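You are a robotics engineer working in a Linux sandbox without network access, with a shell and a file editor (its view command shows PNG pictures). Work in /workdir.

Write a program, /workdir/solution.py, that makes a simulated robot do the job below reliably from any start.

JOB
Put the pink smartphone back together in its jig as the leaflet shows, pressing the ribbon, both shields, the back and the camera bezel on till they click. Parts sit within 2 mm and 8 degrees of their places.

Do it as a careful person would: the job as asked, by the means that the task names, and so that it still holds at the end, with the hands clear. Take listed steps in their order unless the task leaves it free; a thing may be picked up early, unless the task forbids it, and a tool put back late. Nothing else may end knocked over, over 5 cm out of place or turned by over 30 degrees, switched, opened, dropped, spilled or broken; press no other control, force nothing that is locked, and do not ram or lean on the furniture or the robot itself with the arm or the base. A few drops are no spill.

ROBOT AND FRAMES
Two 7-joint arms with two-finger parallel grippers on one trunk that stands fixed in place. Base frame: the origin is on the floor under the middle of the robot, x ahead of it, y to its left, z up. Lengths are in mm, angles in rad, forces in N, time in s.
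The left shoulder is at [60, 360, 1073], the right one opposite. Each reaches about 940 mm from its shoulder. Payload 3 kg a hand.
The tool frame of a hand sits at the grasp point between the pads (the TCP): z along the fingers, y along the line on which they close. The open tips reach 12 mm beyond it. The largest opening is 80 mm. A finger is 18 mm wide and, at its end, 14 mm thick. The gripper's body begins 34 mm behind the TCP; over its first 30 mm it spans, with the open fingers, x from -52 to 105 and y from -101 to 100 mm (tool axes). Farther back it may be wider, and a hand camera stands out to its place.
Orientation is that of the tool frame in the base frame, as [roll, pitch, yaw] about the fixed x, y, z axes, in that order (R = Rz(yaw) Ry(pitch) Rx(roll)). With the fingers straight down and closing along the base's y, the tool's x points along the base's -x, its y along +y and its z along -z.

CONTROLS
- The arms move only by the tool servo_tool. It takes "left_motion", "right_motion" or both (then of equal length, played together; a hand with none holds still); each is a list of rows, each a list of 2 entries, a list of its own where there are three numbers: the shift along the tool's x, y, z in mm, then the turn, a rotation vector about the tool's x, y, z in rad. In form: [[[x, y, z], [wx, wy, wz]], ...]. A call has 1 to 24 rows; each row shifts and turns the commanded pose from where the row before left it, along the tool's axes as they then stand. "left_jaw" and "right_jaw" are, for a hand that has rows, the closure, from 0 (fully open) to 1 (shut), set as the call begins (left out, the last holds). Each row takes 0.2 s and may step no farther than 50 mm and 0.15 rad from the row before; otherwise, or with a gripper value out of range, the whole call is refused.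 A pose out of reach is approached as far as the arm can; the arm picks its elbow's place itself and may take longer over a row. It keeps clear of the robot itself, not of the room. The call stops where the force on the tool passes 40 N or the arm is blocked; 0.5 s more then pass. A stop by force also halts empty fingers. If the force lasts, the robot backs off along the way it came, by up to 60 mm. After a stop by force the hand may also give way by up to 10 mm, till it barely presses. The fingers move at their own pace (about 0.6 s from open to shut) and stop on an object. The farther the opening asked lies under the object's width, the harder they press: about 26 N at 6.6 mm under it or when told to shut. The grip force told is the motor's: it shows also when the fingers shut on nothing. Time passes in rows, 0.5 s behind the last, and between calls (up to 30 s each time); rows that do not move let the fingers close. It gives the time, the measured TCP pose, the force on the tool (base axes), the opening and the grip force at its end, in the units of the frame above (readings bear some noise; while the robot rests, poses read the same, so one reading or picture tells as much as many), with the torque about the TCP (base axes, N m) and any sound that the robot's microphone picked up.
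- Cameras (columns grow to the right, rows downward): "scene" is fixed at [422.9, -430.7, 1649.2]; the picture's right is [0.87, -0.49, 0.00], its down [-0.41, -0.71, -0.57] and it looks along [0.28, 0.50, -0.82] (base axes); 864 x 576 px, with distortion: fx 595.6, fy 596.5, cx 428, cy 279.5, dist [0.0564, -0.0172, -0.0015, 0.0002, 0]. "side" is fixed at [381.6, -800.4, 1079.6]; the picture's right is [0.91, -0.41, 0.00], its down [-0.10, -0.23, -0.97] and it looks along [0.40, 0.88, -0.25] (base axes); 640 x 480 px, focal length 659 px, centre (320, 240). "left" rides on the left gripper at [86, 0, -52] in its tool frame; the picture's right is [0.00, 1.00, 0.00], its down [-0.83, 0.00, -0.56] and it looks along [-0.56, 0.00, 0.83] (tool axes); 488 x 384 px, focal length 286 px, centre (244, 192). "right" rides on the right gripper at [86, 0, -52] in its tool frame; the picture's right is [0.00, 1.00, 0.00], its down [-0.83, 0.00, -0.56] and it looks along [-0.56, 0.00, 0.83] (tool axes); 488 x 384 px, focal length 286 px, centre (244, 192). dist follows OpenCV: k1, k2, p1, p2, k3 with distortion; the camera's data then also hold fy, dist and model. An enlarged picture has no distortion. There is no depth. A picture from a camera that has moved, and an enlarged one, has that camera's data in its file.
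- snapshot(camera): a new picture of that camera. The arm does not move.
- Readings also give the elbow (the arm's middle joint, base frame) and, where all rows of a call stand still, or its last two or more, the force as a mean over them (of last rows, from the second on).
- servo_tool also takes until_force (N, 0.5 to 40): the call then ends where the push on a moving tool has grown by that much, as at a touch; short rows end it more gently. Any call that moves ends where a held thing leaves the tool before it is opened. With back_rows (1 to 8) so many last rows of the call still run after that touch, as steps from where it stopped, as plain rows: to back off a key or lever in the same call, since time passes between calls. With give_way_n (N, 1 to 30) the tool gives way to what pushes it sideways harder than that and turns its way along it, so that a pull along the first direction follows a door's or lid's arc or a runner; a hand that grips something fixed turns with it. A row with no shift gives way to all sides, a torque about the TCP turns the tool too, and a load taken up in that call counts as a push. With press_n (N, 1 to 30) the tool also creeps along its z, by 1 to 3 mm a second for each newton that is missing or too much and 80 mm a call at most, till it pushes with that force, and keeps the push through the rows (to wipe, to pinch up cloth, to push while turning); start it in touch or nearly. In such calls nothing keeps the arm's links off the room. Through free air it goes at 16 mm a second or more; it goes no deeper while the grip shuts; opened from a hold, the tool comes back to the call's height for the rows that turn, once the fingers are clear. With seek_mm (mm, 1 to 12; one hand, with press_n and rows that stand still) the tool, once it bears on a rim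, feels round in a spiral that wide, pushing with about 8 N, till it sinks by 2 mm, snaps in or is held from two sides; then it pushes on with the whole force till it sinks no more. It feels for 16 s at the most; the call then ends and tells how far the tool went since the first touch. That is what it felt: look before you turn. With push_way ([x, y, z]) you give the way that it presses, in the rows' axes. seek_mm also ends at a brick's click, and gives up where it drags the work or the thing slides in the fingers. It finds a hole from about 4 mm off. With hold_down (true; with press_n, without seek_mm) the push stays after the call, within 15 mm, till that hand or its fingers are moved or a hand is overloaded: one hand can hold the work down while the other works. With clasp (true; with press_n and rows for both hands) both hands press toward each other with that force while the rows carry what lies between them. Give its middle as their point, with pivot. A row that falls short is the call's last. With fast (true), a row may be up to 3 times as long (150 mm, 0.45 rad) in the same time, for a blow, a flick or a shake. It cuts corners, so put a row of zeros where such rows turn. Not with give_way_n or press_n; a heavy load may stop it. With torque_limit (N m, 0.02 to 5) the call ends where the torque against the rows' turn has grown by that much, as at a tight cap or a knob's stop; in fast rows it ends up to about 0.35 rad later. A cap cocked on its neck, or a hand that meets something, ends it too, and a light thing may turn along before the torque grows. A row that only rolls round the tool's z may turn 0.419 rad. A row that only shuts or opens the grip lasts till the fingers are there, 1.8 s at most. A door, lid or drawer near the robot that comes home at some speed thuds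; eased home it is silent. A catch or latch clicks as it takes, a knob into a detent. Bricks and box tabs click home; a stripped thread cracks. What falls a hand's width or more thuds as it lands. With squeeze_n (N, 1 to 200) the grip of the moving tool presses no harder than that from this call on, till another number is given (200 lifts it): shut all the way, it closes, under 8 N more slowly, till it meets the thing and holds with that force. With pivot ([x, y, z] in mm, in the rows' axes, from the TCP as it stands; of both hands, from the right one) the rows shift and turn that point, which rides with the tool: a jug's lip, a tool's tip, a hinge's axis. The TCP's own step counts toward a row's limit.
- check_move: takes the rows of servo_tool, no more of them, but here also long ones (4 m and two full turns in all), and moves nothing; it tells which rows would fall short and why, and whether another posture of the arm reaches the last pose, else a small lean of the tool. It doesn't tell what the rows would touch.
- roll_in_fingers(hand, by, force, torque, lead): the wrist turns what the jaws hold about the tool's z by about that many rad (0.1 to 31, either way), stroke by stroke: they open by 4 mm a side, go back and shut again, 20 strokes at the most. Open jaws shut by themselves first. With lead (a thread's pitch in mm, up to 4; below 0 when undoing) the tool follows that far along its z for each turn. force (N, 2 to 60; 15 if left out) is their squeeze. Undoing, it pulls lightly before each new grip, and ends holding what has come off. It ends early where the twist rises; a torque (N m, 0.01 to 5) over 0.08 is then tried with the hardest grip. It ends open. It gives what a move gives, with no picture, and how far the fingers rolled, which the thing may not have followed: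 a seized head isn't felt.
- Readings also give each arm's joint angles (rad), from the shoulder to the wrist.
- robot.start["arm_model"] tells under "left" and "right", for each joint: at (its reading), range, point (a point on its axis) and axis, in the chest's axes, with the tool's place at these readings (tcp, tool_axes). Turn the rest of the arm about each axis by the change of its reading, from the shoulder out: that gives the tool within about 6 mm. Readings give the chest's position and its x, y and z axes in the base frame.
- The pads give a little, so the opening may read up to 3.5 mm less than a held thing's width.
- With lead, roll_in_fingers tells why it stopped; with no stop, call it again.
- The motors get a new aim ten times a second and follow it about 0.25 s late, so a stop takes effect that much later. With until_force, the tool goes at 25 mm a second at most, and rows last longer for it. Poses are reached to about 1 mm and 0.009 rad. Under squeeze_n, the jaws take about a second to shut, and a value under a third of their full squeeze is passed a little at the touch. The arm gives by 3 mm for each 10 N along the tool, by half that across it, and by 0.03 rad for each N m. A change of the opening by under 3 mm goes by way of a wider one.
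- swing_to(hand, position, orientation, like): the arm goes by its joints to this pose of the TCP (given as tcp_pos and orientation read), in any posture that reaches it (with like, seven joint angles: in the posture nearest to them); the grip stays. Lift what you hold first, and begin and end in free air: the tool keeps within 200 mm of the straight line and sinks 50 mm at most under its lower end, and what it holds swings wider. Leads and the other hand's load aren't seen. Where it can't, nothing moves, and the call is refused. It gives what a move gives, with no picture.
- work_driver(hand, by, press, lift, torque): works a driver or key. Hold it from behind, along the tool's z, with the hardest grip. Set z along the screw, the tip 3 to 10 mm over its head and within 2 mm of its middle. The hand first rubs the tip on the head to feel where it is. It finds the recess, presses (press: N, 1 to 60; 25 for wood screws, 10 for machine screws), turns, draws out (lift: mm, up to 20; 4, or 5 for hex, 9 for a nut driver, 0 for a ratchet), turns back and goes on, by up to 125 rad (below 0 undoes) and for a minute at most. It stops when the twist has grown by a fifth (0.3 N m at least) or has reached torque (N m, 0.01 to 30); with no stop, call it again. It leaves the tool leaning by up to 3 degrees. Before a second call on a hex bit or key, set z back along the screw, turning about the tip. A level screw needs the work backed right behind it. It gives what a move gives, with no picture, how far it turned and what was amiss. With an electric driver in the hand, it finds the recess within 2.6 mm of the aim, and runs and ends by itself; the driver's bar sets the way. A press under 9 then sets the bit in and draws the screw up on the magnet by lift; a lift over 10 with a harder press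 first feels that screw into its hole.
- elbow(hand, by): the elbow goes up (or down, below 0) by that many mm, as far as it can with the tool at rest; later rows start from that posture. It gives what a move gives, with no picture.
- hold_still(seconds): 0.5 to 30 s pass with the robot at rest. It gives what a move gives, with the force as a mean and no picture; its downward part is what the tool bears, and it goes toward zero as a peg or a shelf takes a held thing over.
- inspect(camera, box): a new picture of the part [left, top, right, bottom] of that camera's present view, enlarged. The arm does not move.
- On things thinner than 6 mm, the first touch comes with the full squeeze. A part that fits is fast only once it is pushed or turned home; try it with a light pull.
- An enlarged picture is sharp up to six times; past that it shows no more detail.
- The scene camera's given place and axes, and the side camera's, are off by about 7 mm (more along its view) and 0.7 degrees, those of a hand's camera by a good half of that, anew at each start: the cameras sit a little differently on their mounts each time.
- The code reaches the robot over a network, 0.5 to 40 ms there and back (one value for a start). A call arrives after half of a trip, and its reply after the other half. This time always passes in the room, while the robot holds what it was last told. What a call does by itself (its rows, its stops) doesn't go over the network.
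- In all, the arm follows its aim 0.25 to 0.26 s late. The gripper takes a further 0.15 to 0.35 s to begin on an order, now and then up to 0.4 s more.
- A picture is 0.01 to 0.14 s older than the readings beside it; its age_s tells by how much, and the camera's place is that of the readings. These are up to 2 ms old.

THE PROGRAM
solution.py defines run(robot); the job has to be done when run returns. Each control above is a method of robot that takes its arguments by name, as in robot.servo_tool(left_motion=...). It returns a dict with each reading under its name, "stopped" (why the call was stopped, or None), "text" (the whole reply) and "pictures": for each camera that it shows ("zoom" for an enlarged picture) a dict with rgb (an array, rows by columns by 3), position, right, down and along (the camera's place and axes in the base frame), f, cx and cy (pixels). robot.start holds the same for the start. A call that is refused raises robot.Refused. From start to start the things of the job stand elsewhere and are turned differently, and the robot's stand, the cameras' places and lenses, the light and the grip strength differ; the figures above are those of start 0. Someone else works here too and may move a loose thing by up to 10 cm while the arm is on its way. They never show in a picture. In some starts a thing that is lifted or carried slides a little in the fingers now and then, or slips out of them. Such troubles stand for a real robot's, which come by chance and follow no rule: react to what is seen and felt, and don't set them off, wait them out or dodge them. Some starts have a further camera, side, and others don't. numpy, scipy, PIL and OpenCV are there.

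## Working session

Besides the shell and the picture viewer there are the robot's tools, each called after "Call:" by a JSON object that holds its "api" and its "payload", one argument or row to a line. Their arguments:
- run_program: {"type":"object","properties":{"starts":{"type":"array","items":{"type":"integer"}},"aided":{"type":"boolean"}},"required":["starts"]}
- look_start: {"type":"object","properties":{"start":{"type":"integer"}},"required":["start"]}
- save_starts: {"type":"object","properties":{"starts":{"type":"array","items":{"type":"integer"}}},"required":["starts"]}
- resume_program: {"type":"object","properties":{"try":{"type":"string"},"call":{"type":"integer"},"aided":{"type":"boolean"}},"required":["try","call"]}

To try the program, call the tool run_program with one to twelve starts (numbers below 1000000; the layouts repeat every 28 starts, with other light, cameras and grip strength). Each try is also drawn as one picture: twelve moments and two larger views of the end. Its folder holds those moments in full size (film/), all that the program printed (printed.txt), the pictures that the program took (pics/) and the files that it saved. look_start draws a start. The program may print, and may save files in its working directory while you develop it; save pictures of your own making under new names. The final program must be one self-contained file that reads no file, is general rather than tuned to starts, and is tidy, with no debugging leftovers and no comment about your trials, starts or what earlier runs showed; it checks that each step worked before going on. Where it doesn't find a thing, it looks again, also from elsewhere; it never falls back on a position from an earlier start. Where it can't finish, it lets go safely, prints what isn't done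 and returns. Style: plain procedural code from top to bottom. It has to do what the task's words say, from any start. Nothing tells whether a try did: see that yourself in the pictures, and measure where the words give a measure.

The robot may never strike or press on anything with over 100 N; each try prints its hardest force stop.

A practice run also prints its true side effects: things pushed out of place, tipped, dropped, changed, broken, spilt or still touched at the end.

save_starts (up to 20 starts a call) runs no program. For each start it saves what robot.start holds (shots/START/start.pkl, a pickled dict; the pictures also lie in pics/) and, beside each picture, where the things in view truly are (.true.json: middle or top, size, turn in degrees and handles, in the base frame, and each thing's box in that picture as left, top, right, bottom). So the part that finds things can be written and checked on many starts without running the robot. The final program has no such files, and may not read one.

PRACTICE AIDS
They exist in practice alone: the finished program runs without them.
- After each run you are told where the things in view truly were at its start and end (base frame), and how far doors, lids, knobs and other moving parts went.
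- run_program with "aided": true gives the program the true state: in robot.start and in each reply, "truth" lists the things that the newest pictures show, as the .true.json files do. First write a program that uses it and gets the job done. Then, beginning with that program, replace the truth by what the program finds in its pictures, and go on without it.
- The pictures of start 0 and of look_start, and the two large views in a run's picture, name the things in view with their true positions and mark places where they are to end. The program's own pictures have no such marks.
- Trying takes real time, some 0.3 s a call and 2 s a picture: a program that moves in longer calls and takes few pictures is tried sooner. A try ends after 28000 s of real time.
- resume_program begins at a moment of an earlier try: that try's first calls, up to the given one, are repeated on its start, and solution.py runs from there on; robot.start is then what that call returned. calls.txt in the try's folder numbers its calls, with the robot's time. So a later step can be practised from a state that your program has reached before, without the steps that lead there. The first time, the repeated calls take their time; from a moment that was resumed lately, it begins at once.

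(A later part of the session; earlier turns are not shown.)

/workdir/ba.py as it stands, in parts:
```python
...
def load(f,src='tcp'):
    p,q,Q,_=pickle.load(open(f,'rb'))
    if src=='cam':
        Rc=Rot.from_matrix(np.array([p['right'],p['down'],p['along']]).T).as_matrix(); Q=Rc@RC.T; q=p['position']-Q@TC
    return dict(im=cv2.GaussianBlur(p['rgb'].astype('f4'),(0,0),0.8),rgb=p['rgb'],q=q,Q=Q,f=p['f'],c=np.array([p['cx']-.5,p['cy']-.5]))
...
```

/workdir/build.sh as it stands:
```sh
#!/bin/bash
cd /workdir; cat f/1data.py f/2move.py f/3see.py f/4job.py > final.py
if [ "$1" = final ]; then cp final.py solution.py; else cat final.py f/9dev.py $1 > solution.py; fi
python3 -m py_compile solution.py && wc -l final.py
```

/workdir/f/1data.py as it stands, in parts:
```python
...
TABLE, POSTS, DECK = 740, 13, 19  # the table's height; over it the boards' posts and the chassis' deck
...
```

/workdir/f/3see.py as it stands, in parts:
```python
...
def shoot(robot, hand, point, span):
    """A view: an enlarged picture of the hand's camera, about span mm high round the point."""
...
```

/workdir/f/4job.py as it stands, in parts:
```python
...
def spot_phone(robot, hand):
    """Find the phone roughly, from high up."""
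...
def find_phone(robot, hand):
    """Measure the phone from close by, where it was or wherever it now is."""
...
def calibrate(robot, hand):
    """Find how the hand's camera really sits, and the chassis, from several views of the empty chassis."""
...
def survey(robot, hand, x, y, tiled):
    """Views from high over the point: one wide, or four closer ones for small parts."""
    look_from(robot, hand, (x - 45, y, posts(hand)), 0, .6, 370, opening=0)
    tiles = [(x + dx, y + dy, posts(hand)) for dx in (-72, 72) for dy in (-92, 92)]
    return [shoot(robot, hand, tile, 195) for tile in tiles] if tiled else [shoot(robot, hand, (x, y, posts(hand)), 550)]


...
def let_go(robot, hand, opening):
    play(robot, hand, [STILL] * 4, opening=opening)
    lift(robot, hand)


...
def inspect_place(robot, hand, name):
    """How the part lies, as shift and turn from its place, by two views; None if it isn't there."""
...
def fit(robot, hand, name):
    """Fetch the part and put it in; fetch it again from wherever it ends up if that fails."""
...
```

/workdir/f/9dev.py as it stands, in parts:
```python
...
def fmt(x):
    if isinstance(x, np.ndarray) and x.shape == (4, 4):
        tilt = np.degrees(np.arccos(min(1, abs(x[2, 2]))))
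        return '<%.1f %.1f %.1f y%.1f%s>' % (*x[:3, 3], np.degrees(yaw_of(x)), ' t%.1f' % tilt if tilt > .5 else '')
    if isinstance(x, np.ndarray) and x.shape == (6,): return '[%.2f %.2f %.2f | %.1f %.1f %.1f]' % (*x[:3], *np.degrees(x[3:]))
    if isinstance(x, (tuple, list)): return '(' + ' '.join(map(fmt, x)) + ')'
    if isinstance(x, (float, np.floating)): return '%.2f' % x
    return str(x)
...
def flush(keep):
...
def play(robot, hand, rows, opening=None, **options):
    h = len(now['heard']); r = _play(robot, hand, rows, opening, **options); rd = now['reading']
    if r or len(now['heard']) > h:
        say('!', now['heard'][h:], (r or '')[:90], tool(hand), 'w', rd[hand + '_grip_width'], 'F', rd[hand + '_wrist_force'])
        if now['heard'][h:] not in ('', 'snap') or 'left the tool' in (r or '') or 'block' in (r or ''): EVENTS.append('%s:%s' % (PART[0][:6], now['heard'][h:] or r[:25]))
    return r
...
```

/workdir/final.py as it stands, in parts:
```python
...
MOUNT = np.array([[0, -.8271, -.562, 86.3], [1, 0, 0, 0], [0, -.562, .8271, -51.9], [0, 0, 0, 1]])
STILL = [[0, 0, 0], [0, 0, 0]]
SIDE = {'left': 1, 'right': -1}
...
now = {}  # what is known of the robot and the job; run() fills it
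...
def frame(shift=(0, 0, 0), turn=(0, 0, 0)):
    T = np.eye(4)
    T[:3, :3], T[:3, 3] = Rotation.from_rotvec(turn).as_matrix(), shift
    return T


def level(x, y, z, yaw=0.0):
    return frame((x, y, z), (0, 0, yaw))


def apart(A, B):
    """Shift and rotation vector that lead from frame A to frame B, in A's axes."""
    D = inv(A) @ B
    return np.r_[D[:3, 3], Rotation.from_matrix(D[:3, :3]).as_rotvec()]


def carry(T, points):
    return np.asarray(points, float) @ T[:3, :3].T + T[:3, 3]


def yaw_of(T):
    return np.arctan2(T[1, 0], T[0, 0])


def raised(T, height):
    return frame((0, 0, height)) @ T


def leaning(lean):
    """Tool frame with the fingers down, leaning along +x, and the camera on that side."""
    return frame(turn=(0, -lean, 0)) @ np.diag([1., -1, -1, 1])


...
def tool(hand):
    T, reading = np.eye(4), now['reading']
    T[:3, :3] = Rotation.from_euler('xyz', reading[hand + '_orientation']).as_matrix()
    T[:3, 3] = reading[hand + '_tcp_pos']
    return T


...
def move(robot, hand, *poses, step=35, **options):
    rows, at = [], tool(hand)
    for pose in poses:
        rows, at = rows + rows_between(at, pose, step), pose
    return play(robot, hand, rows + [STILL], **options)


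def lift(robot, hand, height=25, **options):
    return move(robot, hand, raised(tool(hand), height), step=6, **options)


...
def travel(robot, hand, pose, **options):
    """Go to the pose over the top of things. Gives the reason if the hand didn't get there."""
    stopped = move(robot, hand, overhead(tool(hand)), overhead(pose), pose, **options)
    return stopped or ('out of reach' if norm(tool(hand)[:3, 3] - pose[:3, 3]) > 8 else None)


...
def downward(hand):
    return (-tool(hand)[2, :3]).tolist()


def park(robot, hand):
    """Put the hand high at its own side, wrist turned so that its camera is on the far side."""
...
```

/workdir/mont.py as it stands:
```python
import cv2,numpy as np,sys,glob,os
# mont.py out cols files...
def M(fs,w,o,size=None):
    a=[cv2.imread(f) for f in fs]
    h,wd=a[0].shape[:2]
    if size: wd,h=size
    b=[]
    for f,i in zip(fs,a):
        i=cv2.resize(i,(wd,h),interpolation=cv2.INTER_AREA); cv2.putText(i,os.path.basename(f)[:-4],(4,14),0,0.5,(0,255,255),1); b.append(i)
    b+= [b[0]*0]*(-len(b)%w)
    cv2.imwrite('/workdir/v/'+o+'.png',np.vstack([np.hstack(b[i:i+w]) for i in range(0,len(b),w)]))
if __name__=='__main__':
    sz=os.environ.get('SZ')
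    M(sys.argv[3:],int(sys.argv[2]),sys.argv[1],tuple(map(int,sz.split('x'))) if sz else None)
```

View /workdir/v/a.png

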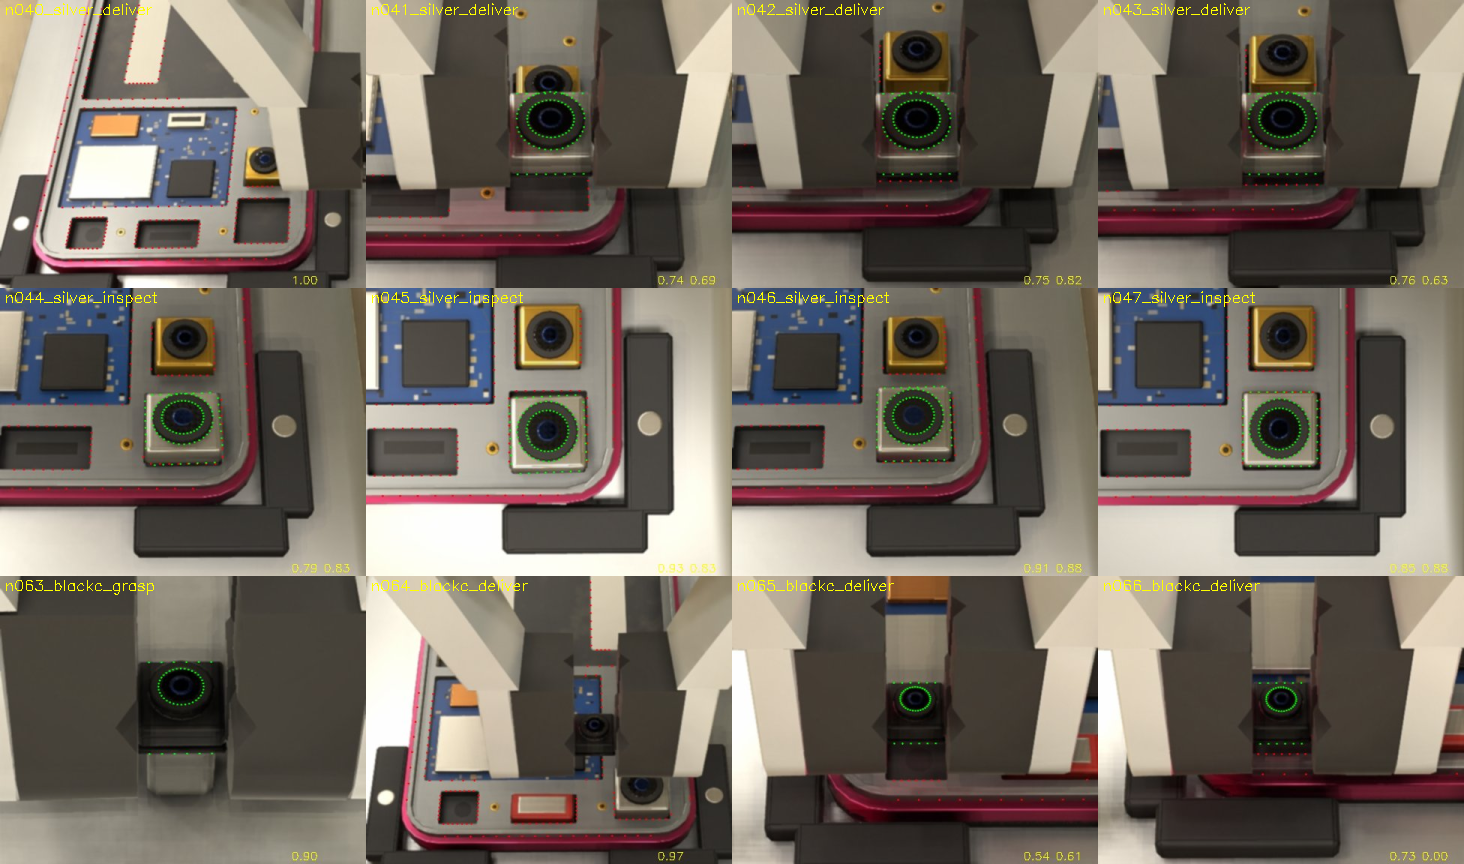

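```bash
cd /workdir && cat > f/x1.py <<'E'
def run(robot):
    now.update(reading=robot.start, heard='', hand=None, phone=level(780, 30, TABLE + DECK), pulled=0.0,
               camera=dict.fromkeys(SIDE, MOUNT), deck=dict.fromkeys(SIDE, TABLE + DECK),
               gaps={hand: [] for hand in SIDE}, survey={}, last={}, fitted=[], emptied=[])
    park(robot, 'right'); park(robot, 'left'); h = 'left'
    spot_phone(robot, h); calibrate(robot, h)
    def steps_(tag, n, d):
        out = []; P = tool(h)
        for k in range(n):
            r = play(robot, h, [[(P[:3, :3].T @ [d, 0, 0]).tolist(), [0, 0, 0]], STILL, STILL])
            out.append('%.1f/%.1f:%.0f,%.0f' % (*(tool(h)[[0, 2], 3] - P[[0, 2], 3]), *np.array(now['reading'][h + '_mean force'])[[0, 2]]))
            if r: out.append(r[:60]); break
        print(tag, ' '.join(out))
    hold = level(-15, 0, 9) @ leaning(.35)
    travel(robot, h, raised(now['phone'] @ hold, 25), opening=80); move(robot, h, now['phone'] @ hold, step=5, until_force=5)
    play(robot, h, [STILL] * 7, opening=0, squeeze_n=12)
    steps_('pull', 6, -4); move(robot, h, frame((-106, 0, 0)) @ tool(h), step=8); steps_('pushgrip', 6, 4)
    now['phone'] = tool(h) @ inv(hold); let_go(robot, h, 80)
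    for z, lean, op in ((16, 0, 50), (20, 0, 50), (22, .25, 0)):
        find_phone(robot, h)
        start = level(*carry(now['phone'], (-88 - 9 - 10, 0, 0))[:2], TABLE + z, yaw_of(now['phone'])) @ leaning(lean)
        travel(robot, h, raised(start, 40), opening=op); move(robot, h, start, step=5, until_force=4)
        shoot(robot, h, start[:3, 3], 90)
        steps_('push %d %.2f' % (z, lean), 9, 3)
        shoot(robot, h, tool(h)[:3, 3], 90)
        move(robot, h, frame((-10, 0, 0)) @ tool(h), step=4); lift(robot, h, 45)
    flush(0)
E
./build.sh f/x1.py
```

```text
883 final.py
```

Call:
{"api": "run_program", "payload": {
  "starts": [14],
  "aided": true
}}

```text
start 14: the program ran to its end; ended at 132 s after 85 calls; force stops 0; side effects: pr jig was pushed out of place; picture: runs/031_start14/film.png
truly, at the start (base frame, mm): blue logic board middle [885.0, 458.0, 754.0], turned -88.0 degrees; green socket board middle [887.0, 394.0, 754.0], turned -88.0 degrees; loudspeaker module middle [889.0, 340.0, 755.0], turned -88.0 degrees; large silver camera middle [823.0, 462.0, 756.0], turned -88.0 degrees; gold wide camera middle [825.0, 404.0, 756.0], turned -88.0 degrees; silver flat battery middle [745.0, -8.0, 755.0], turned -80.0 degrees; orange ribbon strip middle [744.0, -85.0, 753.0], turned -80.0 degrees; steel upper shield middle [652.0, -24.0, 755.0], turned -80.0 degrees; black lower shield middle [621.0, -94.0, 755.0], turned -80.0 degrees; pink back shell middle [724.0, -174.0, 756.0], turned -80.0 degrees; camera bezel middle [770.0, 344.0, 754.0], turned -88.0 degrees; teal sorting board middle [701.0, -95.0, 748.0], turned -80.0 degrees
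truly, at the end (base frame, mm): blue logic board middle [885.0, 458.0, 754.0], turned -88.0 degrees; green socket board middle [887.0, 394.0, 754.0], turned -88.0 degrees; loudspeaker module middle [889.0, 340.0, 755.0], turned -88.0 degrees; large silver camera middle [823.0, 462.0, 756.0], turned -88.0 degrees; gold wide camera middle [825.0, 404.0, 756.0], turned -88.0 degrees; silver flat battery middle [745.0, -8.0, 755.0], turned -80.0 degrees; orange ribbon strip middle [744.0, -85.0, 753.0], turned -80.0 degrees; steel upper shield middle [652.0, -24.0, 755.0], turned -80.0 degrees; black lower shield middle [621.0, -94.0, 755.0], turned -80.0 degrees; pink back shell middle [724.0, -174.0, 756.0], turned -80.0 degrees; camera bezel middle [770.0, 344.0, 754.0], turned -88.0 degrees; pink phone chassis middle [707.0, 127.0, 757.0], turned -90.0 degrees; aluminium phone jig middle [707.0, 127.0, 749.0], turned -90.0 degrees; teal sorting board middle [701.0, -95.0, 748.0], turned -80.0 degrees; white sorting board middle [825.0, 404.0, 746.0], turned -88.0 degrees
pull -2.3/0.5:4,0 -6.3/0.4:4,1 -10.1/0.0:4,1 -14.0/-0.2:4,2 -16.8/-0.2:4,1 -21.3/-0.5:4,1
pushgrip 1.7/-0.7:-4,0 7.3/-0.6:-3,0 11.1/-0.5:-3,0 14.8/-0.5:-4,0 18.6/-0.3:-4,0 22.5/0.4:-3,0
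push 16 0.00 1.7/0.0:0,-0 4.8/-0.2:-0,0 8.4/0.2:0,0 11.3/0.2:-2,0 13.0/0.4:-5,2 16.0/0.5:-5,1 19.2/-0.6:-4,1 21.9/-0.5:-5,1 24.2/-0.2:-5,1
push 20 0.00 3.2/-0.7:0,-0 6.0/0.1:-0,0 9.5/0.1:0,0 10.7/0.2:-3,1 14.9/0.9:-5,2 17.0/1.2:-5,2 19.9/1.3:-6,3 22.9/0.7:-5,2 26.4/1.2:-5,2
push 22 0.25 2.1/0.0:-0,0 5.1/-0.8:0,0 8.6/0.3:-2,-0 11.1/0.4:-4,0 14.1/0.6:-4,0 17.8/-0.8:-3,0 20.0/-0.2:-4,-0 22.5/-0.3:-4,0 26.0/0.2:-4,0
```

```bash
cd /workdir && python3 - <<'E'
s=open('f/x1.py').read()
i=s.index("    steps_('pull'")
s=s[:i]+'''    for z, lean, op, uf in ((16, 0, 50, 20), (16, 0, 50, None), (22, .25, 0, 20), (22, .25, 0, None)):
        find_phone(robot, h); travel(robot, h, raised(now['phone'] @ hold, 25), opening=80); move(robot, h, now['phone'] @ hold, step=5, until_force=5)
        play(robot, h, [STILL] * 7, opening=0, squeeze_n=12)
        move(robot, h, frame((640 - now['phone'][0, 3], 0, 0)) @ tool(h), step=8); now['phone'] = tool(h) @ inv(hold); let_go(robot, h, 80)
        find_phone(robot, h)
        start = level(*carry(now['phone'], (-88 - 9 - 10, 0, 0))[:2], TABLE + z, yaw_of(now['phone'])) @ leaning(lean)
        travel(robot, h, raised(start, 40), opening=op); move(robot, h, start, step=5, until_force=4)
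        r = move(robot, h, frame((135, 0, 0)) @ start, step=5, **({'until_force': uf} if uf else {}))
        print(z, lean, op, uf, r, tool(h)[:3, 3] - start[:3, 3], now['reading'][h + '_wrist_force'])
        now['phone'] = frame((tool(h)[0, 3] - start[0, 3] - 10, 0, 0)) @ now['phone']
        move(robot, h, frame((-10, 0, 0)) @ tool(h), step=4); lift(robot, h, 45); find_phone(robot, h); print(fmt(now['phone']))
    flush(0)
'''
s=s.replace("    travel(robot, h, raised(now['phone'] @ hold, 25), opening=80); move(robot, h, now['phone'] @ hold, step=5, until_force=5)\n    play(robot, h, [STILL] * 7, opening=0, squeeze_n=12)\n    for z","    for z")
open('f/x1.py','w').write(s)
E
./build.sh f/x1.py
```

```text
883 final.py
```

Call:
{"api": "run_program", "payload": {
  "starts": [14],
  "aided": true
}}

```text
start 14: the program crashed; ended at 144 s after 76 calls; force stops 0; side effects: pr frame was pushed out of place; picture: runs/032_start14/film.png
truly, at the start (base frame, mm): blue logic board middle [885.0, 458.0, 754.0], turned -88.0 degrees; green socket board middle [887.0, 394.0, 754.0], turned -88.0 degrees; loudspeaker module middle [889.0, 340.0, 755.0], turned -88.0 degrees; large silver camera middle [823.0, 462.0, 756.0], turned -88.0 degrees; gold wide camera middle [825.0, 404.0, 756.0], turned -88.0 degrees; silver flat battery middle [745.0, -8.0, 755.0], turned -80.0 degrees; orange ribbon strip middle [744.0, -85.0, 753.0], turned -80.0 degrees; steel upper shield middle [652.0, -24.0, 755.0], turned -80.0 degrees; black lower shield middle [621.0, -94.0, 755.0], turned -80.0 degrees; pink back shell middle [724.0, -174.0, 756.0], turned -80.0 degrees; camera bezel middle [770.0, 344.0, 754.0], turned -88.0 degrees; teal sorting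 board middle [701.0, -95.0, 748.0], turned -80.0 degrees
truly, at the end (base frame, mm): blue logic board middle [885.0, 458.0, 754.0], turned -88.0 degrees; green socket board middle [887.0, 394.0, 754.0], turned -88.0 degrees; loudspeaker module middle [889.0, 340.0, 755.0], turned -88.0 degrees; large silver camera middle [823.0, 462.0, 756.0], turned -88.0 degrees; gold wide camera middle [825.0, 404.0, 756.0], turned -88.0 degrees; small black camera middle [826.0, 346.0, 755.0], turned -88.0 degrees; coin motor middle [769.0, 402.0, 755.0], turned -88.0 degrees; silver flat battery middle [745.0, -8.0, 755.0], turned -80.0 degrees; orange ribbon strip middle [744.0, -85.0, 753.0], turned -80.0 degrees; steel upper shield middle [652.0, -24.0, 755.0], turned -80.0 degrees; black lower shield middle [621.0, -94.0, 755.0], turned -80.0 degrees; pink back shell middle [724.0, -174.0, 756.0], turned -80.0 degrees; camera bezel middle [770.0, 344.0, 754.0], turned -88.0 degrees; pink phone chassis middle [644.0, 128.0, 755.0], turned -89.0 degrees; aluminium phone jig middle [749.0, 131.0, 749.0], turned -89.0 degrees; teal sorting board middle [701.0, -95.0, 748.0], turned -80.0 degrees
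16 0 50 20 None [134.37  -2.17   0.  ] [-4.5, -0.3, 1.6]
<756.3 128.8 759.0 y0.2>
16 0 50 None None [133.14  -0.13  -2.1 ] [-3.4, -1.0, 2.1]
<746.5 130.1 759.0 y0.9>
Traceback (most recent call last):
  File "solution.py", line 991, in run
    find_phone(robot, h)
    ~~~~~~~~~~^^^^^^^^^^
  File "solution.py", line 938, in g
    try: r = fn(*a, **k)
             ~~^^^^^^^^^
  File "solution.py", line 480, in find_phone
    raise RuntimeError('the phone cannot be measured')
RuntimeError: the phone cannot be measured
```

```bash
cd /workdir && python3 - <<'E'
s=open('f/x1.py').read()
i=s.index("    def steps_")
s=s[:i]+'''    hold = level(-15, 0, 9) @ leaning(.35)
    def pull():
        find_phone(robot, h); travel(robot, h, raised(now['phone'] @ hold, 25), opening=80); move(robot, h, now['phone'] @ hold, step=5, until_force=5)
        play(robot, h, [STILL] * 7, opening=0, squeeze_n=12); P = tool(h)
        r = move(robot, h, frame((640 - now['phone'][0, 3], 0, 0)) @ tool(h), step=8, press_n=5, push_way=downward(h))
        print('pull', r, tool(h)[:3, 3] - P[:3, 3], now['reading'][h + '_wrist_force'])
        now['phone'] = tool(h) @ inv(hold); let_go(robot, h, 80); b = now['phone']; find_phone(robot, h); print('  slip', fmt(apart(b, now['phone'])))
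    pull()
    now['last'][h] = level(750, 275, 0); now['survey'][h] = survey(robot, h, 750, 290, True)
    fit(robot, h, 'logic board')
    for z, lean, op, uf in ((16, 0, 50, 20), (16, 0, 50, None), (22, .25, 0, 20), (22, .25, 0, None)):
        find_phone(robot, h)
        start = level(*carry(now['phone'], (-88 - 9 - 10, 0, 0))[:2], TABLE + z, yaw_of(now['phone'])) @ leaning(lean)
        travel(robot, h, raised(start, 40), opening=op); move(robot, h, start, step=5, until_force=4)
        r = move(robot, h, frame((135, 0, 0)) @ start, step=5, **({'until_force': uf} if uf else {}))
        print(z, lean, op, uf, (r or '')[:90], tool(h)[:3, 3] - start[:3, 3], now['reading'][h + '_wrist_force'])
        now['phone'] = frame((tool(h)[0, 3] - start[0, 3] - 10, 0, 0)) @ now['phone']
        move(robot, h, frame((-10, 0, 0)) @ tool(h), step=4); lift(robot, h, 45); find_phone(robot, h); print(fmt(now['phone']))
        pull()
    flush(0)
'''
open('f/x1.py','w').write(s)
E
./build.sh f/x1.py; tail -12 runs/032_start14/log.txt | cut -c1-150;  SZ=366x288 python3 mont.py a 4 $(ls runs/032_start14/n*.jpg | tail -6) runs/031_start14/n00[89]*.jpg
```

```text
883 final.py
 107 c0 . sight_phone n012 [-0.00 0.00 0.00 | 0.0 -0.0 -0.0] 0.49
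 110 c0 . spot_phone left <746.6 130.7 759.0 y0.0> 0.00
 113 c0 . sight_phone n014 [-0.05 -0.61 0.04 | 0.0 0.0 0.9] 0.78
 113 c0  find_phone left <746.5 130.1 759.0 y0.9> 0.00
 114 c0 . sight_phone n015 [0.05 -0.16 -0.01 | 0.0 0.0 -0.0] 0.80
 114 c0  find_phone left <746.6 129.9 759.0 y0.9> 0.00
 130 c0 . sight_phone n016 [0.00 0.00 0.00 | -0.0 -0.0 -0.0] 0.45
 133 c0 . spot_phone left <644.7 127.4 759.0 y0.0> 0.00
 136 c0 . sight_phone n018 [0.00 0.00 0.00 | 0.0 0.0 0.0] 0.47
 139 c0 . spot_phone left <643.7 127.2 759.0 y0.0> 0.00
 142 c0 . sight_phone n020 [0.00 0.00 0.00 | 0.0 0.0 0.0] 0.41
 144 c0 . spot_phone left <644.6 128.3 759.0 y0.0> 0.00
```

Call:
{"api": "run_program", "payload": {
  "starts": [14],
  "aided": true
}}

```text
start 14: the program ran to its end; ended at 253 s after 157 calls; force stops 4, the hardest at 40 N; side effects: pr jig was pushed out of place; picture: runs/033_start14/film.png
truly, at the start (base frame, mm): blue logic board middle [885.0, 458.0, 754.0], turned -88.0 degrees; green socket board middle [887.0, 394.0, 754.0], turned -88.0 degrees; loudspeaker module middle [889.0, 340.0, 755.0], turned -88.0 degrees; large silver camera middle [823.0, 462.0, 756.0], turned -88.0 degrees; gold wide camera middle [825.0, 404.0, 756.0], turned -88.0 degrees; silver flat battery middle [745.0, -8.0, 755.0], turned -80.0 degrees; orange ribbon strip middle [744.0, -85.0, 753.0], turned -80.0 degrees; steel upper shield middle [652.0, -24.0, 755.0], turned -80.0 degrees; black lower shield middle [621.0, -94.0, 755.0], turned -80.0 degrees; pink back shell middle [724.0, -174.0, 756.0], turned -80.0 degrees; camera bezel middle [770.0, 344.0, 754.0], turned -88.0 degrees; teal sorting board middle [701.0, -95.0, 748.0], turned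 -80.0 degrees
truly, at the end (base frame, mm): blue logic board middle [687.0, 118.0, 758.0], turned -91.0 degrees; green socket board middle [887.0, 394.0, 754.0], turned -88.0 degrees; loudspeaker module middle [889.0, 340.0, 755.0], turned -88.0 degrees; large silver camera middle [823.0, 462.0, 756.0], turned -88.0 degrees; gold wide camera middle [825.0, 404.0, 756.0], turned -88.0 degrees; silver flat battery middle [745.0, -8.0, 755.0], turned -80.0 degrees; orange ribbon strip middle [744.0, -85.0, 753.0], turned -80.0 degrees; steel upper shield middle [652.0, -24.0, 755.0], turned -80.0 degrees; black lower shield middle [621.0, -94.0, 755.0], turned -80.0 degrees; pink back shell middle [724.0, -174.0, 756.0], turned -80.0 degrees; camera bezel middle [770.0, 344.0, 754.0], turned -88.0 degrees; pink phone chassis middle [650.0, 127.0, 757.0], turned -91.0 degrees; aluminium phone jig middle [650.0, 127.0, 749.0], turned -91.0 degrees; teal sorting board middle [701.0, -95.0, 748.0], turned -80.0 degrees; white sorting board middle [825.0, 404.0, 746.0], turned -88.0 degrees
pull None [-121.9   -0.9    0.1] [7.0, -0.1, 5.2]
  slip [4.00 -0.23 -0.98 | -0.0 0.5 -0.1]
16 0 50 20 stopped in row 10 (left hand): the force on the tool passed its limit at 40 N (the reading [40.01 -0.47 -1.  ] [1.0, -0.6, 0.4]
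<676.6 128.1 758.9 y-0.4>
pull None [-32.9   0.2  -0.2] [6.2, -1.3, 5.1]
  slip [0.01 -0.09 -0.75 | 0.0 0.5 -0.1]
16 0 50 None stopped in row 6 (left hand): the force on the tool passed its limit at 40 N (the readings [17.73  2.71  2.3 ] [-0.8, -0.9, 0.9]
<652.1 128.7 758.9 y-0.7>
pull None [-10.4   0.4   0.2] [5.0, -1.2, 3.7]
  slip [0.11 0.01 -0.82 | 0.0 0.3 -0.1]
22 0.25 0 20 stopped in row 8 (left hand): the force on the tool passed its limit at 40 N (the readings [24.7  -0.72  3.6 ] [0.4, 0.4, -0.3]
<652.1 129.1 758.9 y-0.8>
pull None [-9.4 -0.5  0.1] [6.5, 0.3, 5.7]
  slip [1.29 -0.08 -0.94 | 0.0 0.5 0.0]
22 0.25 0 None stopped in row 13 (left hand): the force on the tool passed its limit at 40 N (the reading [55.29 -1.03  0.7 ] [0.3, 0.3, 0.0]
<691.1 126.7 758.9 y-1.0>
pull None [-48.5   0.6  -0.9] [7.5, -0.4, 5.7]
  slip [6.96 0.09 -0.58 | 0.0 0.1 -0.1]
```

View /workdir/v/a.png

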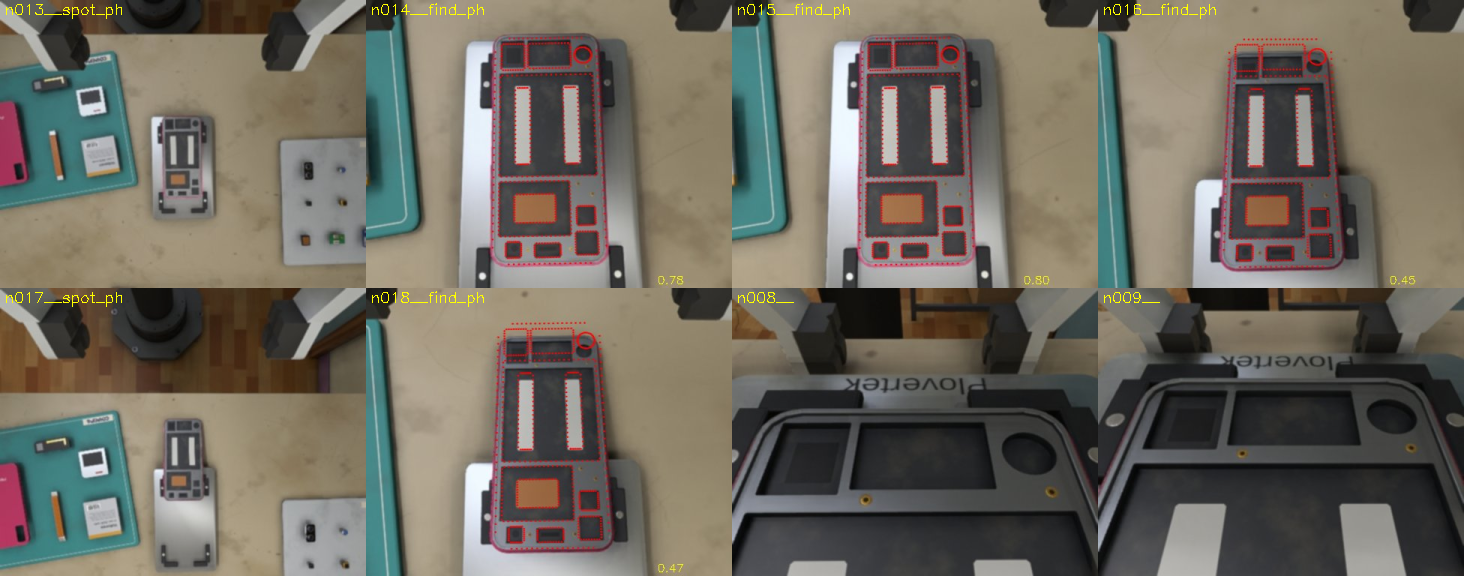

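```bash
cd /workdir && ls f runs | tr '\n' ' ' | cut -c1-200; python3 - <<'E'
s=open('f/x1.py').read()
i=s.index("    def pull():")
s=s[:i]+'''    def pull(x, step=8):
        find_phone(robot, h); travel(robot, h, raised(now['phone'] @ hold, 25), opening=80); move(robot, h, now['phone'] @ hold, step=5, until_force=5)
        play(robot, h, [STILL] * 7, opening=0, squeeze_n=16); P = tool(h)
        play(robot, h, [STILL] * 4, press_n=6, push_way=downward(h))
        r = move(robot, h, frame((x - now['phone'][0, 3], 0, 0)) @ tool(h), step=step, press_n=6, push_way=downward(h))
        t = '%s %s %s' % ((r or '')[:70], tool(h)[:3, 3] - P[:3, 3], now['reading'][h + '_wrist_force'])
        now['phone'] = level(*(tool(h) @ inv(hold))[:3, 3]); let_go(robot, h, 80); b = now['phone']; find_phone(robot, h); print(x, t, fmt(apart(b, now['phone'])))
    pull(640)
    now['last'][h] = level(750, 275, 0); now['survey'][h] = survey(robot, h, 750, 290, True)
    fit(robot, h, 'logic board'); fit(robot, h, 'socket board')
    for x in (765, 640, 765, 640, 765, 640, 765): pull(x)
    print(fmt(inspect_place(robot, h, 'logic board')), fmt(inspect_place(robot, h, 'socket board')))
    flush(0)
'''
open('f/x1.py','w').write(s)
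E
./build.sh f/x1.py
```

```text
f: 1data.py 2move.py 3see.py 4job.py 9dev.py x1.py  runs: 003_start0 004_start0 005_start0 006_start0 007_start0 008_start8 009_start8 010_start8 011_start36 011_start8 012_start1 013_start1 014_start
883 final.py
```

Call:
{"api": "run_program", "payload": {
  "starts": [14],
  "aided": true
}}

```text
start 14: the program ran to its end; ended at 320 s after 231 calls; force stops 4, the hardest at 40 N; side effects: pr jig was pushed out of place; picture: runs/034_start14/film.png
truly, at the start (base frame, mm): blue logic board middle [885.0, 458.0, 754.0], turned -88.0 degrees; green socket board middle [887.0, 394.0, 754.0], turned -88.0 degrees; loudspeaker module middle [889.0, 340.0, 755.0], turned -88.0 degrees; large silver camera middle [823.0, 462.0, 756.0], turned -88.0 degrees; gold wide camera middle [825.0, 404.0, 756.0], turned -88.0 degrees; silver flat battery middle [745.0, -8.0, 755.0], turned -80.0 degrees; orange ribbon strip middle [744.0, -85.0, 753.0], turned -80.0 degrees; steel upper shield middle [652.0, -24.0, 755.0], turned -80.0 degrees; black lower shield middle [621.0, -94.0, 755.0], turned -80.0 degrees; pink back shell middle [724.0, -174.0, 756.0], turned -80.0 degrees; camera bezel middle [770.0, 344.0, 754.0], turned -88.0 degrees; teal sorting board middle [701.0, -95.0, 748.0], turned -80.0 degrees
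truly, at the end (base frame, mm): blue logic board middle [684.0, 118.0, 758.0], turned -90.0 degrees; green socket board middle [591.0, 128.0, 758.0], turned -90.0 degrees; loudspeaker module middle [889.0, 340.0, 755.0], turned -88.0 degrees; large silver camera middle [823.0, 462.0, 756.0], turned -88.0 degrees; gold wide camera middle [825.0, 404.0, 756.0], turned -88.0 degrees; silver flat battery middle [745.0, -8.0, 755.0], turned -80.0 degrees; orange ribbon strip middle [744.0, -85.0, 753.0], turned -80.0 degrees; steel upper shield middle [652.0, -24.0, 755.0], turned -80.0 degrees; black lower shield middle [621.0, -94.0, 755.0], turned -80.0 degrees; pink back shell middle [724.0, -174.0, 756.0], turned -80.0 degrees; camera bezel middle [770.0, 344.0, 754.0], turned -88.0 degrees; pink phone chassis middle [646.0, 126.0, 757.0], turned -90.0 degrees; aluminium phone jig middle [646.0, 126.0, 749.0], turned -90.0 degrees; teal sorting board middle [701.0, -95.0, 748.0], turned -80.0 degrees; white sorting board middle [825.0, 404.0, 746.0], turned -88.0 degrees
640  [-123.3   -0.3   -0.5] [2.8, 0.8, 6.2] [3.42 0.01 -0.85 | -0.0 0.0 0.1]
765 stopped in row 3 (left hand): the force on the tool passed its limit a [ 8.3 -0.3 -0.3] [-0.1, 0.0, 3.2] [-1.69 -0.73 -0.79 | -0.0 0.0 0.1]
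640  [-9.2  1.3 -0.1] [4.1, 0.8, 6.2] [-0.79 -0.04 -1.01 | -0.0 0.0 -0.0]
765  [118.7  -0.7  -0.4] [-8.7, 1.2, 7.7] [-1.36 0.00 -0.50 | -0.0 0.0 -0.2]
640  [-120.3   -0.1    0. ] [4.5, -0.5, 6.3] [2.15 0.08 -1.00 | -0.0 0.0 -0.2]
765 stopped in row 2 (left hand): the force on the tool passed its limit a [ 1.3 -0.5 -0.1] [0.3, 0.6, -0.1] [-1.27 -0.19 -0.66 | 0.0 0.0 -0.3]
640  [-2.6 -0.1  0.3] [5.0, 2.3, 5.7] [0.38 -0.19 -0.90 | 0.0 0.0 -0.2]
765 stopped in row 3 (left hand): the force on the tool passed its limit a [ 4.4 -1.4  0. ] [-0.5, 0.9, 1.4] [0.27 -0.06 -0.64 | 0.0 0.0 -0.3]
[-0.18 -0.03 -0.08 | 0.3 0.3 -0.0] [0.36 -0.02 0.06 | -0.3 -0.1 0.0]
```

```bash
cd /workdir && grep -n "calibrate\|fit None" runs/034_start14/log.txt | cut -c1-140; awk '$2>165 && $2<200' runs/034_start14/calls.txt | tr '\n' ';' | cut -c1-900; python3 - <<'E'
import pickle,glob,numpy as np
v=pickle.load(open(sorted(glob.glob('runs/034_start14/n*.pkl'))[-1],'rb'))
print((np.linalg.inv(v['tool'])@v['eye']).round(5).tolist(), v['state']['deck'])
E
```

```text
3:  32 c0  calibrate left [-3.20 -1.58 4.82 | -0.2 -0.1 -0.1] <765.0 130.0 758.8 y0.1>
34: 128 c0  fit None
57: 190 c0  fit None
121 165.4 s servo_tool;122 166.6 s servo_tool;123 167.5 s servo_tool;124 168.6 s servo_tool;125 169.5 s servo_tool;126 170.7 s servo_tool;127 171.6 s servo_tool;128 172.7 s servo_tool;129 173.7 s servo_tool;130 174.8 s servo_tool;131 175.7 s servo_tool;132 176.8 s servo_tool;133 177.8 s servo_tool;134 177.8 s inspect;135 178.8 s servo_tool;136 179.9 s servo_tool;137 180.8 s servo_tool;138 181.9 s servo_tool;139 182.9 s servo_tool;140 182.9 s inspect;141 184.5 s servo_tool;142 186.2 s servo_tool;143 187.9 s servo_tool;144 188.0 s inspect;145 189.9 s servo_tool;146 190.0 s inspect;147 192.4 s servo_tool;148 192.4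 s inspect;149 194.4 s servo_tool;150 196.1 s servo_tool;151 199.2 s servo_tool;
[[0.00036, -0.82468, -0.56555, 84.89618], [1.0, 0.00115, -0.00105, -3.1954], [0.00151, -0.56554, 0.82468, -47.02554], [0.0, 0.0, 0.0, 1.0]] {'left': np.float64(758.7786191423162), 'right': 759}
```

```bash
cd /workdir && cat > f/x2.py <<'E'
def run(robot):
    h = 'left'
    now.update(reading=robot.hold_still(seconds=.5), heard='', hand=h, phone=level(645, 129, TABLE + DECK), pulled=0.0,
               camera=dict.fromkeys(SIDE, np.array([[0.00036, -0.82468, -0.56555, 84.89618], [1.0, 0.00115, -0.00105, -3.1954], [0.00151, -0.56554, 0.82468, -47.02554], [0.0, 0.0, 0.0, 1.0]])), deck=dict.fromkeys(SIDE, 758.78),
               gaps={hand: [] for hand in SIDE}, survey={}, last={}, fitted=['logic board', 'socket board'], emptied=[])
    print(fmt(inspect_place(robot, h, 'logic board')), fmt(inspect_place(robot, h, 'socket board')))
    def steps_(tag, n, d, still):
        out = []; P = tool(h)
        for k in range(n):
            r = play(robot, h, [[(P[:3, :3].T @ [d, 0, 0]).tolist(), [0, 0, 0]]] * 2 + [STILL] * still)
            out.append('%.0f:%.0f' % (tool(h)[0, 3] - P[0, 3], now['reading'][h + '_wrist_force'][0]))
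            if r: out.append('STOP')
        print(tag, ' '.join(out))
    for d, n in ((.5, 30), (1.5, 20), (.5, 25)):
        find_phone(robot, h)
        start = level(*carry(now['phone'], (-88 - 9 - 6, 0, 0))[:2], TABLE + 17, yaw_of(now['phone'])) @ leaning(0)
        travel(robot, h, raised(start, 40), opening=50); move(robot, h, start, step=5, until_force=4)
        steps_('push %.1f' % d, n, d, 0)
        now['phone'] = frame((tool(h)[0, 3] - start[0, 3] - 6, 0, 0)) @ now['phone']
        move(robot, h, frame((-10, 0, 0)) @ tool(h), step=4); lift(robot, h, 45)
    flush(0)
E
./build.sh f/x2.py
```

```text
883 final.py
```

Call:
{"api": "resume_program", "payload": {
  "try": "034_start14",
  "call": 146,
  "aided": true
}}

```text
start 14: the program ran to its end; ended at 307 s after 102 calls; force stops 1, the hardest at 40 N; side effects: none; picture: runs/035_start14/film.png
truly, at the start (base frame, mm): blue logic board middle [885.0, 458.0, 754.0], turned -88.0 degrees; green socket board middle [887.0, 394.0, 754.0], turned -88.0 degrees; loudspeaker module middle [889.0, 340.0, 755.0], turned -88.0 degrees; large silver camera middle [823.0, 462.0, 756.0], turned -88.0 degrees; gold wide camera middle [825.0, 404.0, 756.0], turned -88.0 degrees; silver flat battery middle [745.0, -8.0, 755.0], turned -80.0 degrees; orange ribbon strip middle [744.0, -85.0, 753.0], turned -80.0 degrees; steel upper shield middle [652.0, -24.0, 755.0], turned -80.0 degrees; black lower shield middle [621.0, -94.0, 755.0], turned -80.0 degrees; pink back shell middle [724.0, -174.0, 756.0], turned -80.0 degrees; camera bezel middle [770.0, 344.0, 754.0], turned -88.0 degrees; teal sorting board middle [701.0, -95.0, 748.0], turned -80.0 degrees
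truly, at the end (base frame, mm): blue logic board middle [776.0, 122.0, 758.0], turned -90.0 degrees; green socket board middle [683.0, 131.0, 758.0], turned -90.0 degrees; loudspeaker module middle [889.0, 340.0, 755.0], turned -88.0 degrees; large silver camera middle [823.0, 462.0, 756.0], turned -88.0 degrees; gold wide camera middle [825.0, 404.0, 756.0], turned -88.0 degrees; silver flat battery middle [745.0, -8.0, 755.0], turned -80.0 degrees; orange ribbon strip middle [744.0, -85.0, 753.0], turned -80.0 degrees; steel upper shield middle [652.0, -24.0, 755.0], turned -80.0 degrees; black lower shield middle [621.0, -94.0, 755.0], turned -80.0 degrees; pink back shell middle [724.0, -174.0, 756.0], turned -80.0 degrees; camera bezel middle [770.0, 344.0, 754.0], turned -88.0 degrees; pink phone chassis middle [739.0, 129.0, 757.0], turned -90.0 degrees; aluminium phone jig middle [739.0, 129.0, 749.0], turned -90.0 degrees; teal sorting board middle [701.0, -95.0, 748.0], turned -80.0 degrees; white sorting board middle [825.0, 404.0, 746.0], turned -88.0 degrees; smartphone leaflet middle [1080.0, 210.0, 873.0], turned -92.0 degrees
[0.20 -0.01 -0.02 | -0.1 0.2 0.2] [0.34 -0.11 0.06 | 0.0 -0.3 0.0]
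push 0.5 2:-0 2:-1 4:0 5:1 6:1 7:-0 8:0 8:-0 9:0 10:-2 11:-3 12:-4 13:-5 14:-6 14:-4 16:-3 16:-5 18:-5 20:-5 20:-2 22:-4 22:-4 24:-4 24:-4 25:-4 26:-5 28:-2 29:-4 29:-4 30:-5
push 1.5 4:-0 7:-1 9:-6 11:-4 15:-2 18:-5 21:-0 STOP 22:-4 24:-4 29:-4 32:-4 34:-6 37:-5 40:-4 44:-3 46:-4 50:-7 53:-5 56:-2 60:-4
push 0.5 2:-0 4:1 4:-1 5:0 5:-4 5:-4 7:-5 9:-4 9:-4 10:-5 12:-4 12:-4 14:-2 14:-4 16:-5 16:-5 17:-4 17:-4 19:-2 21:-4 21:-5 22:-6 23:-5 25:-4 26:-4
```

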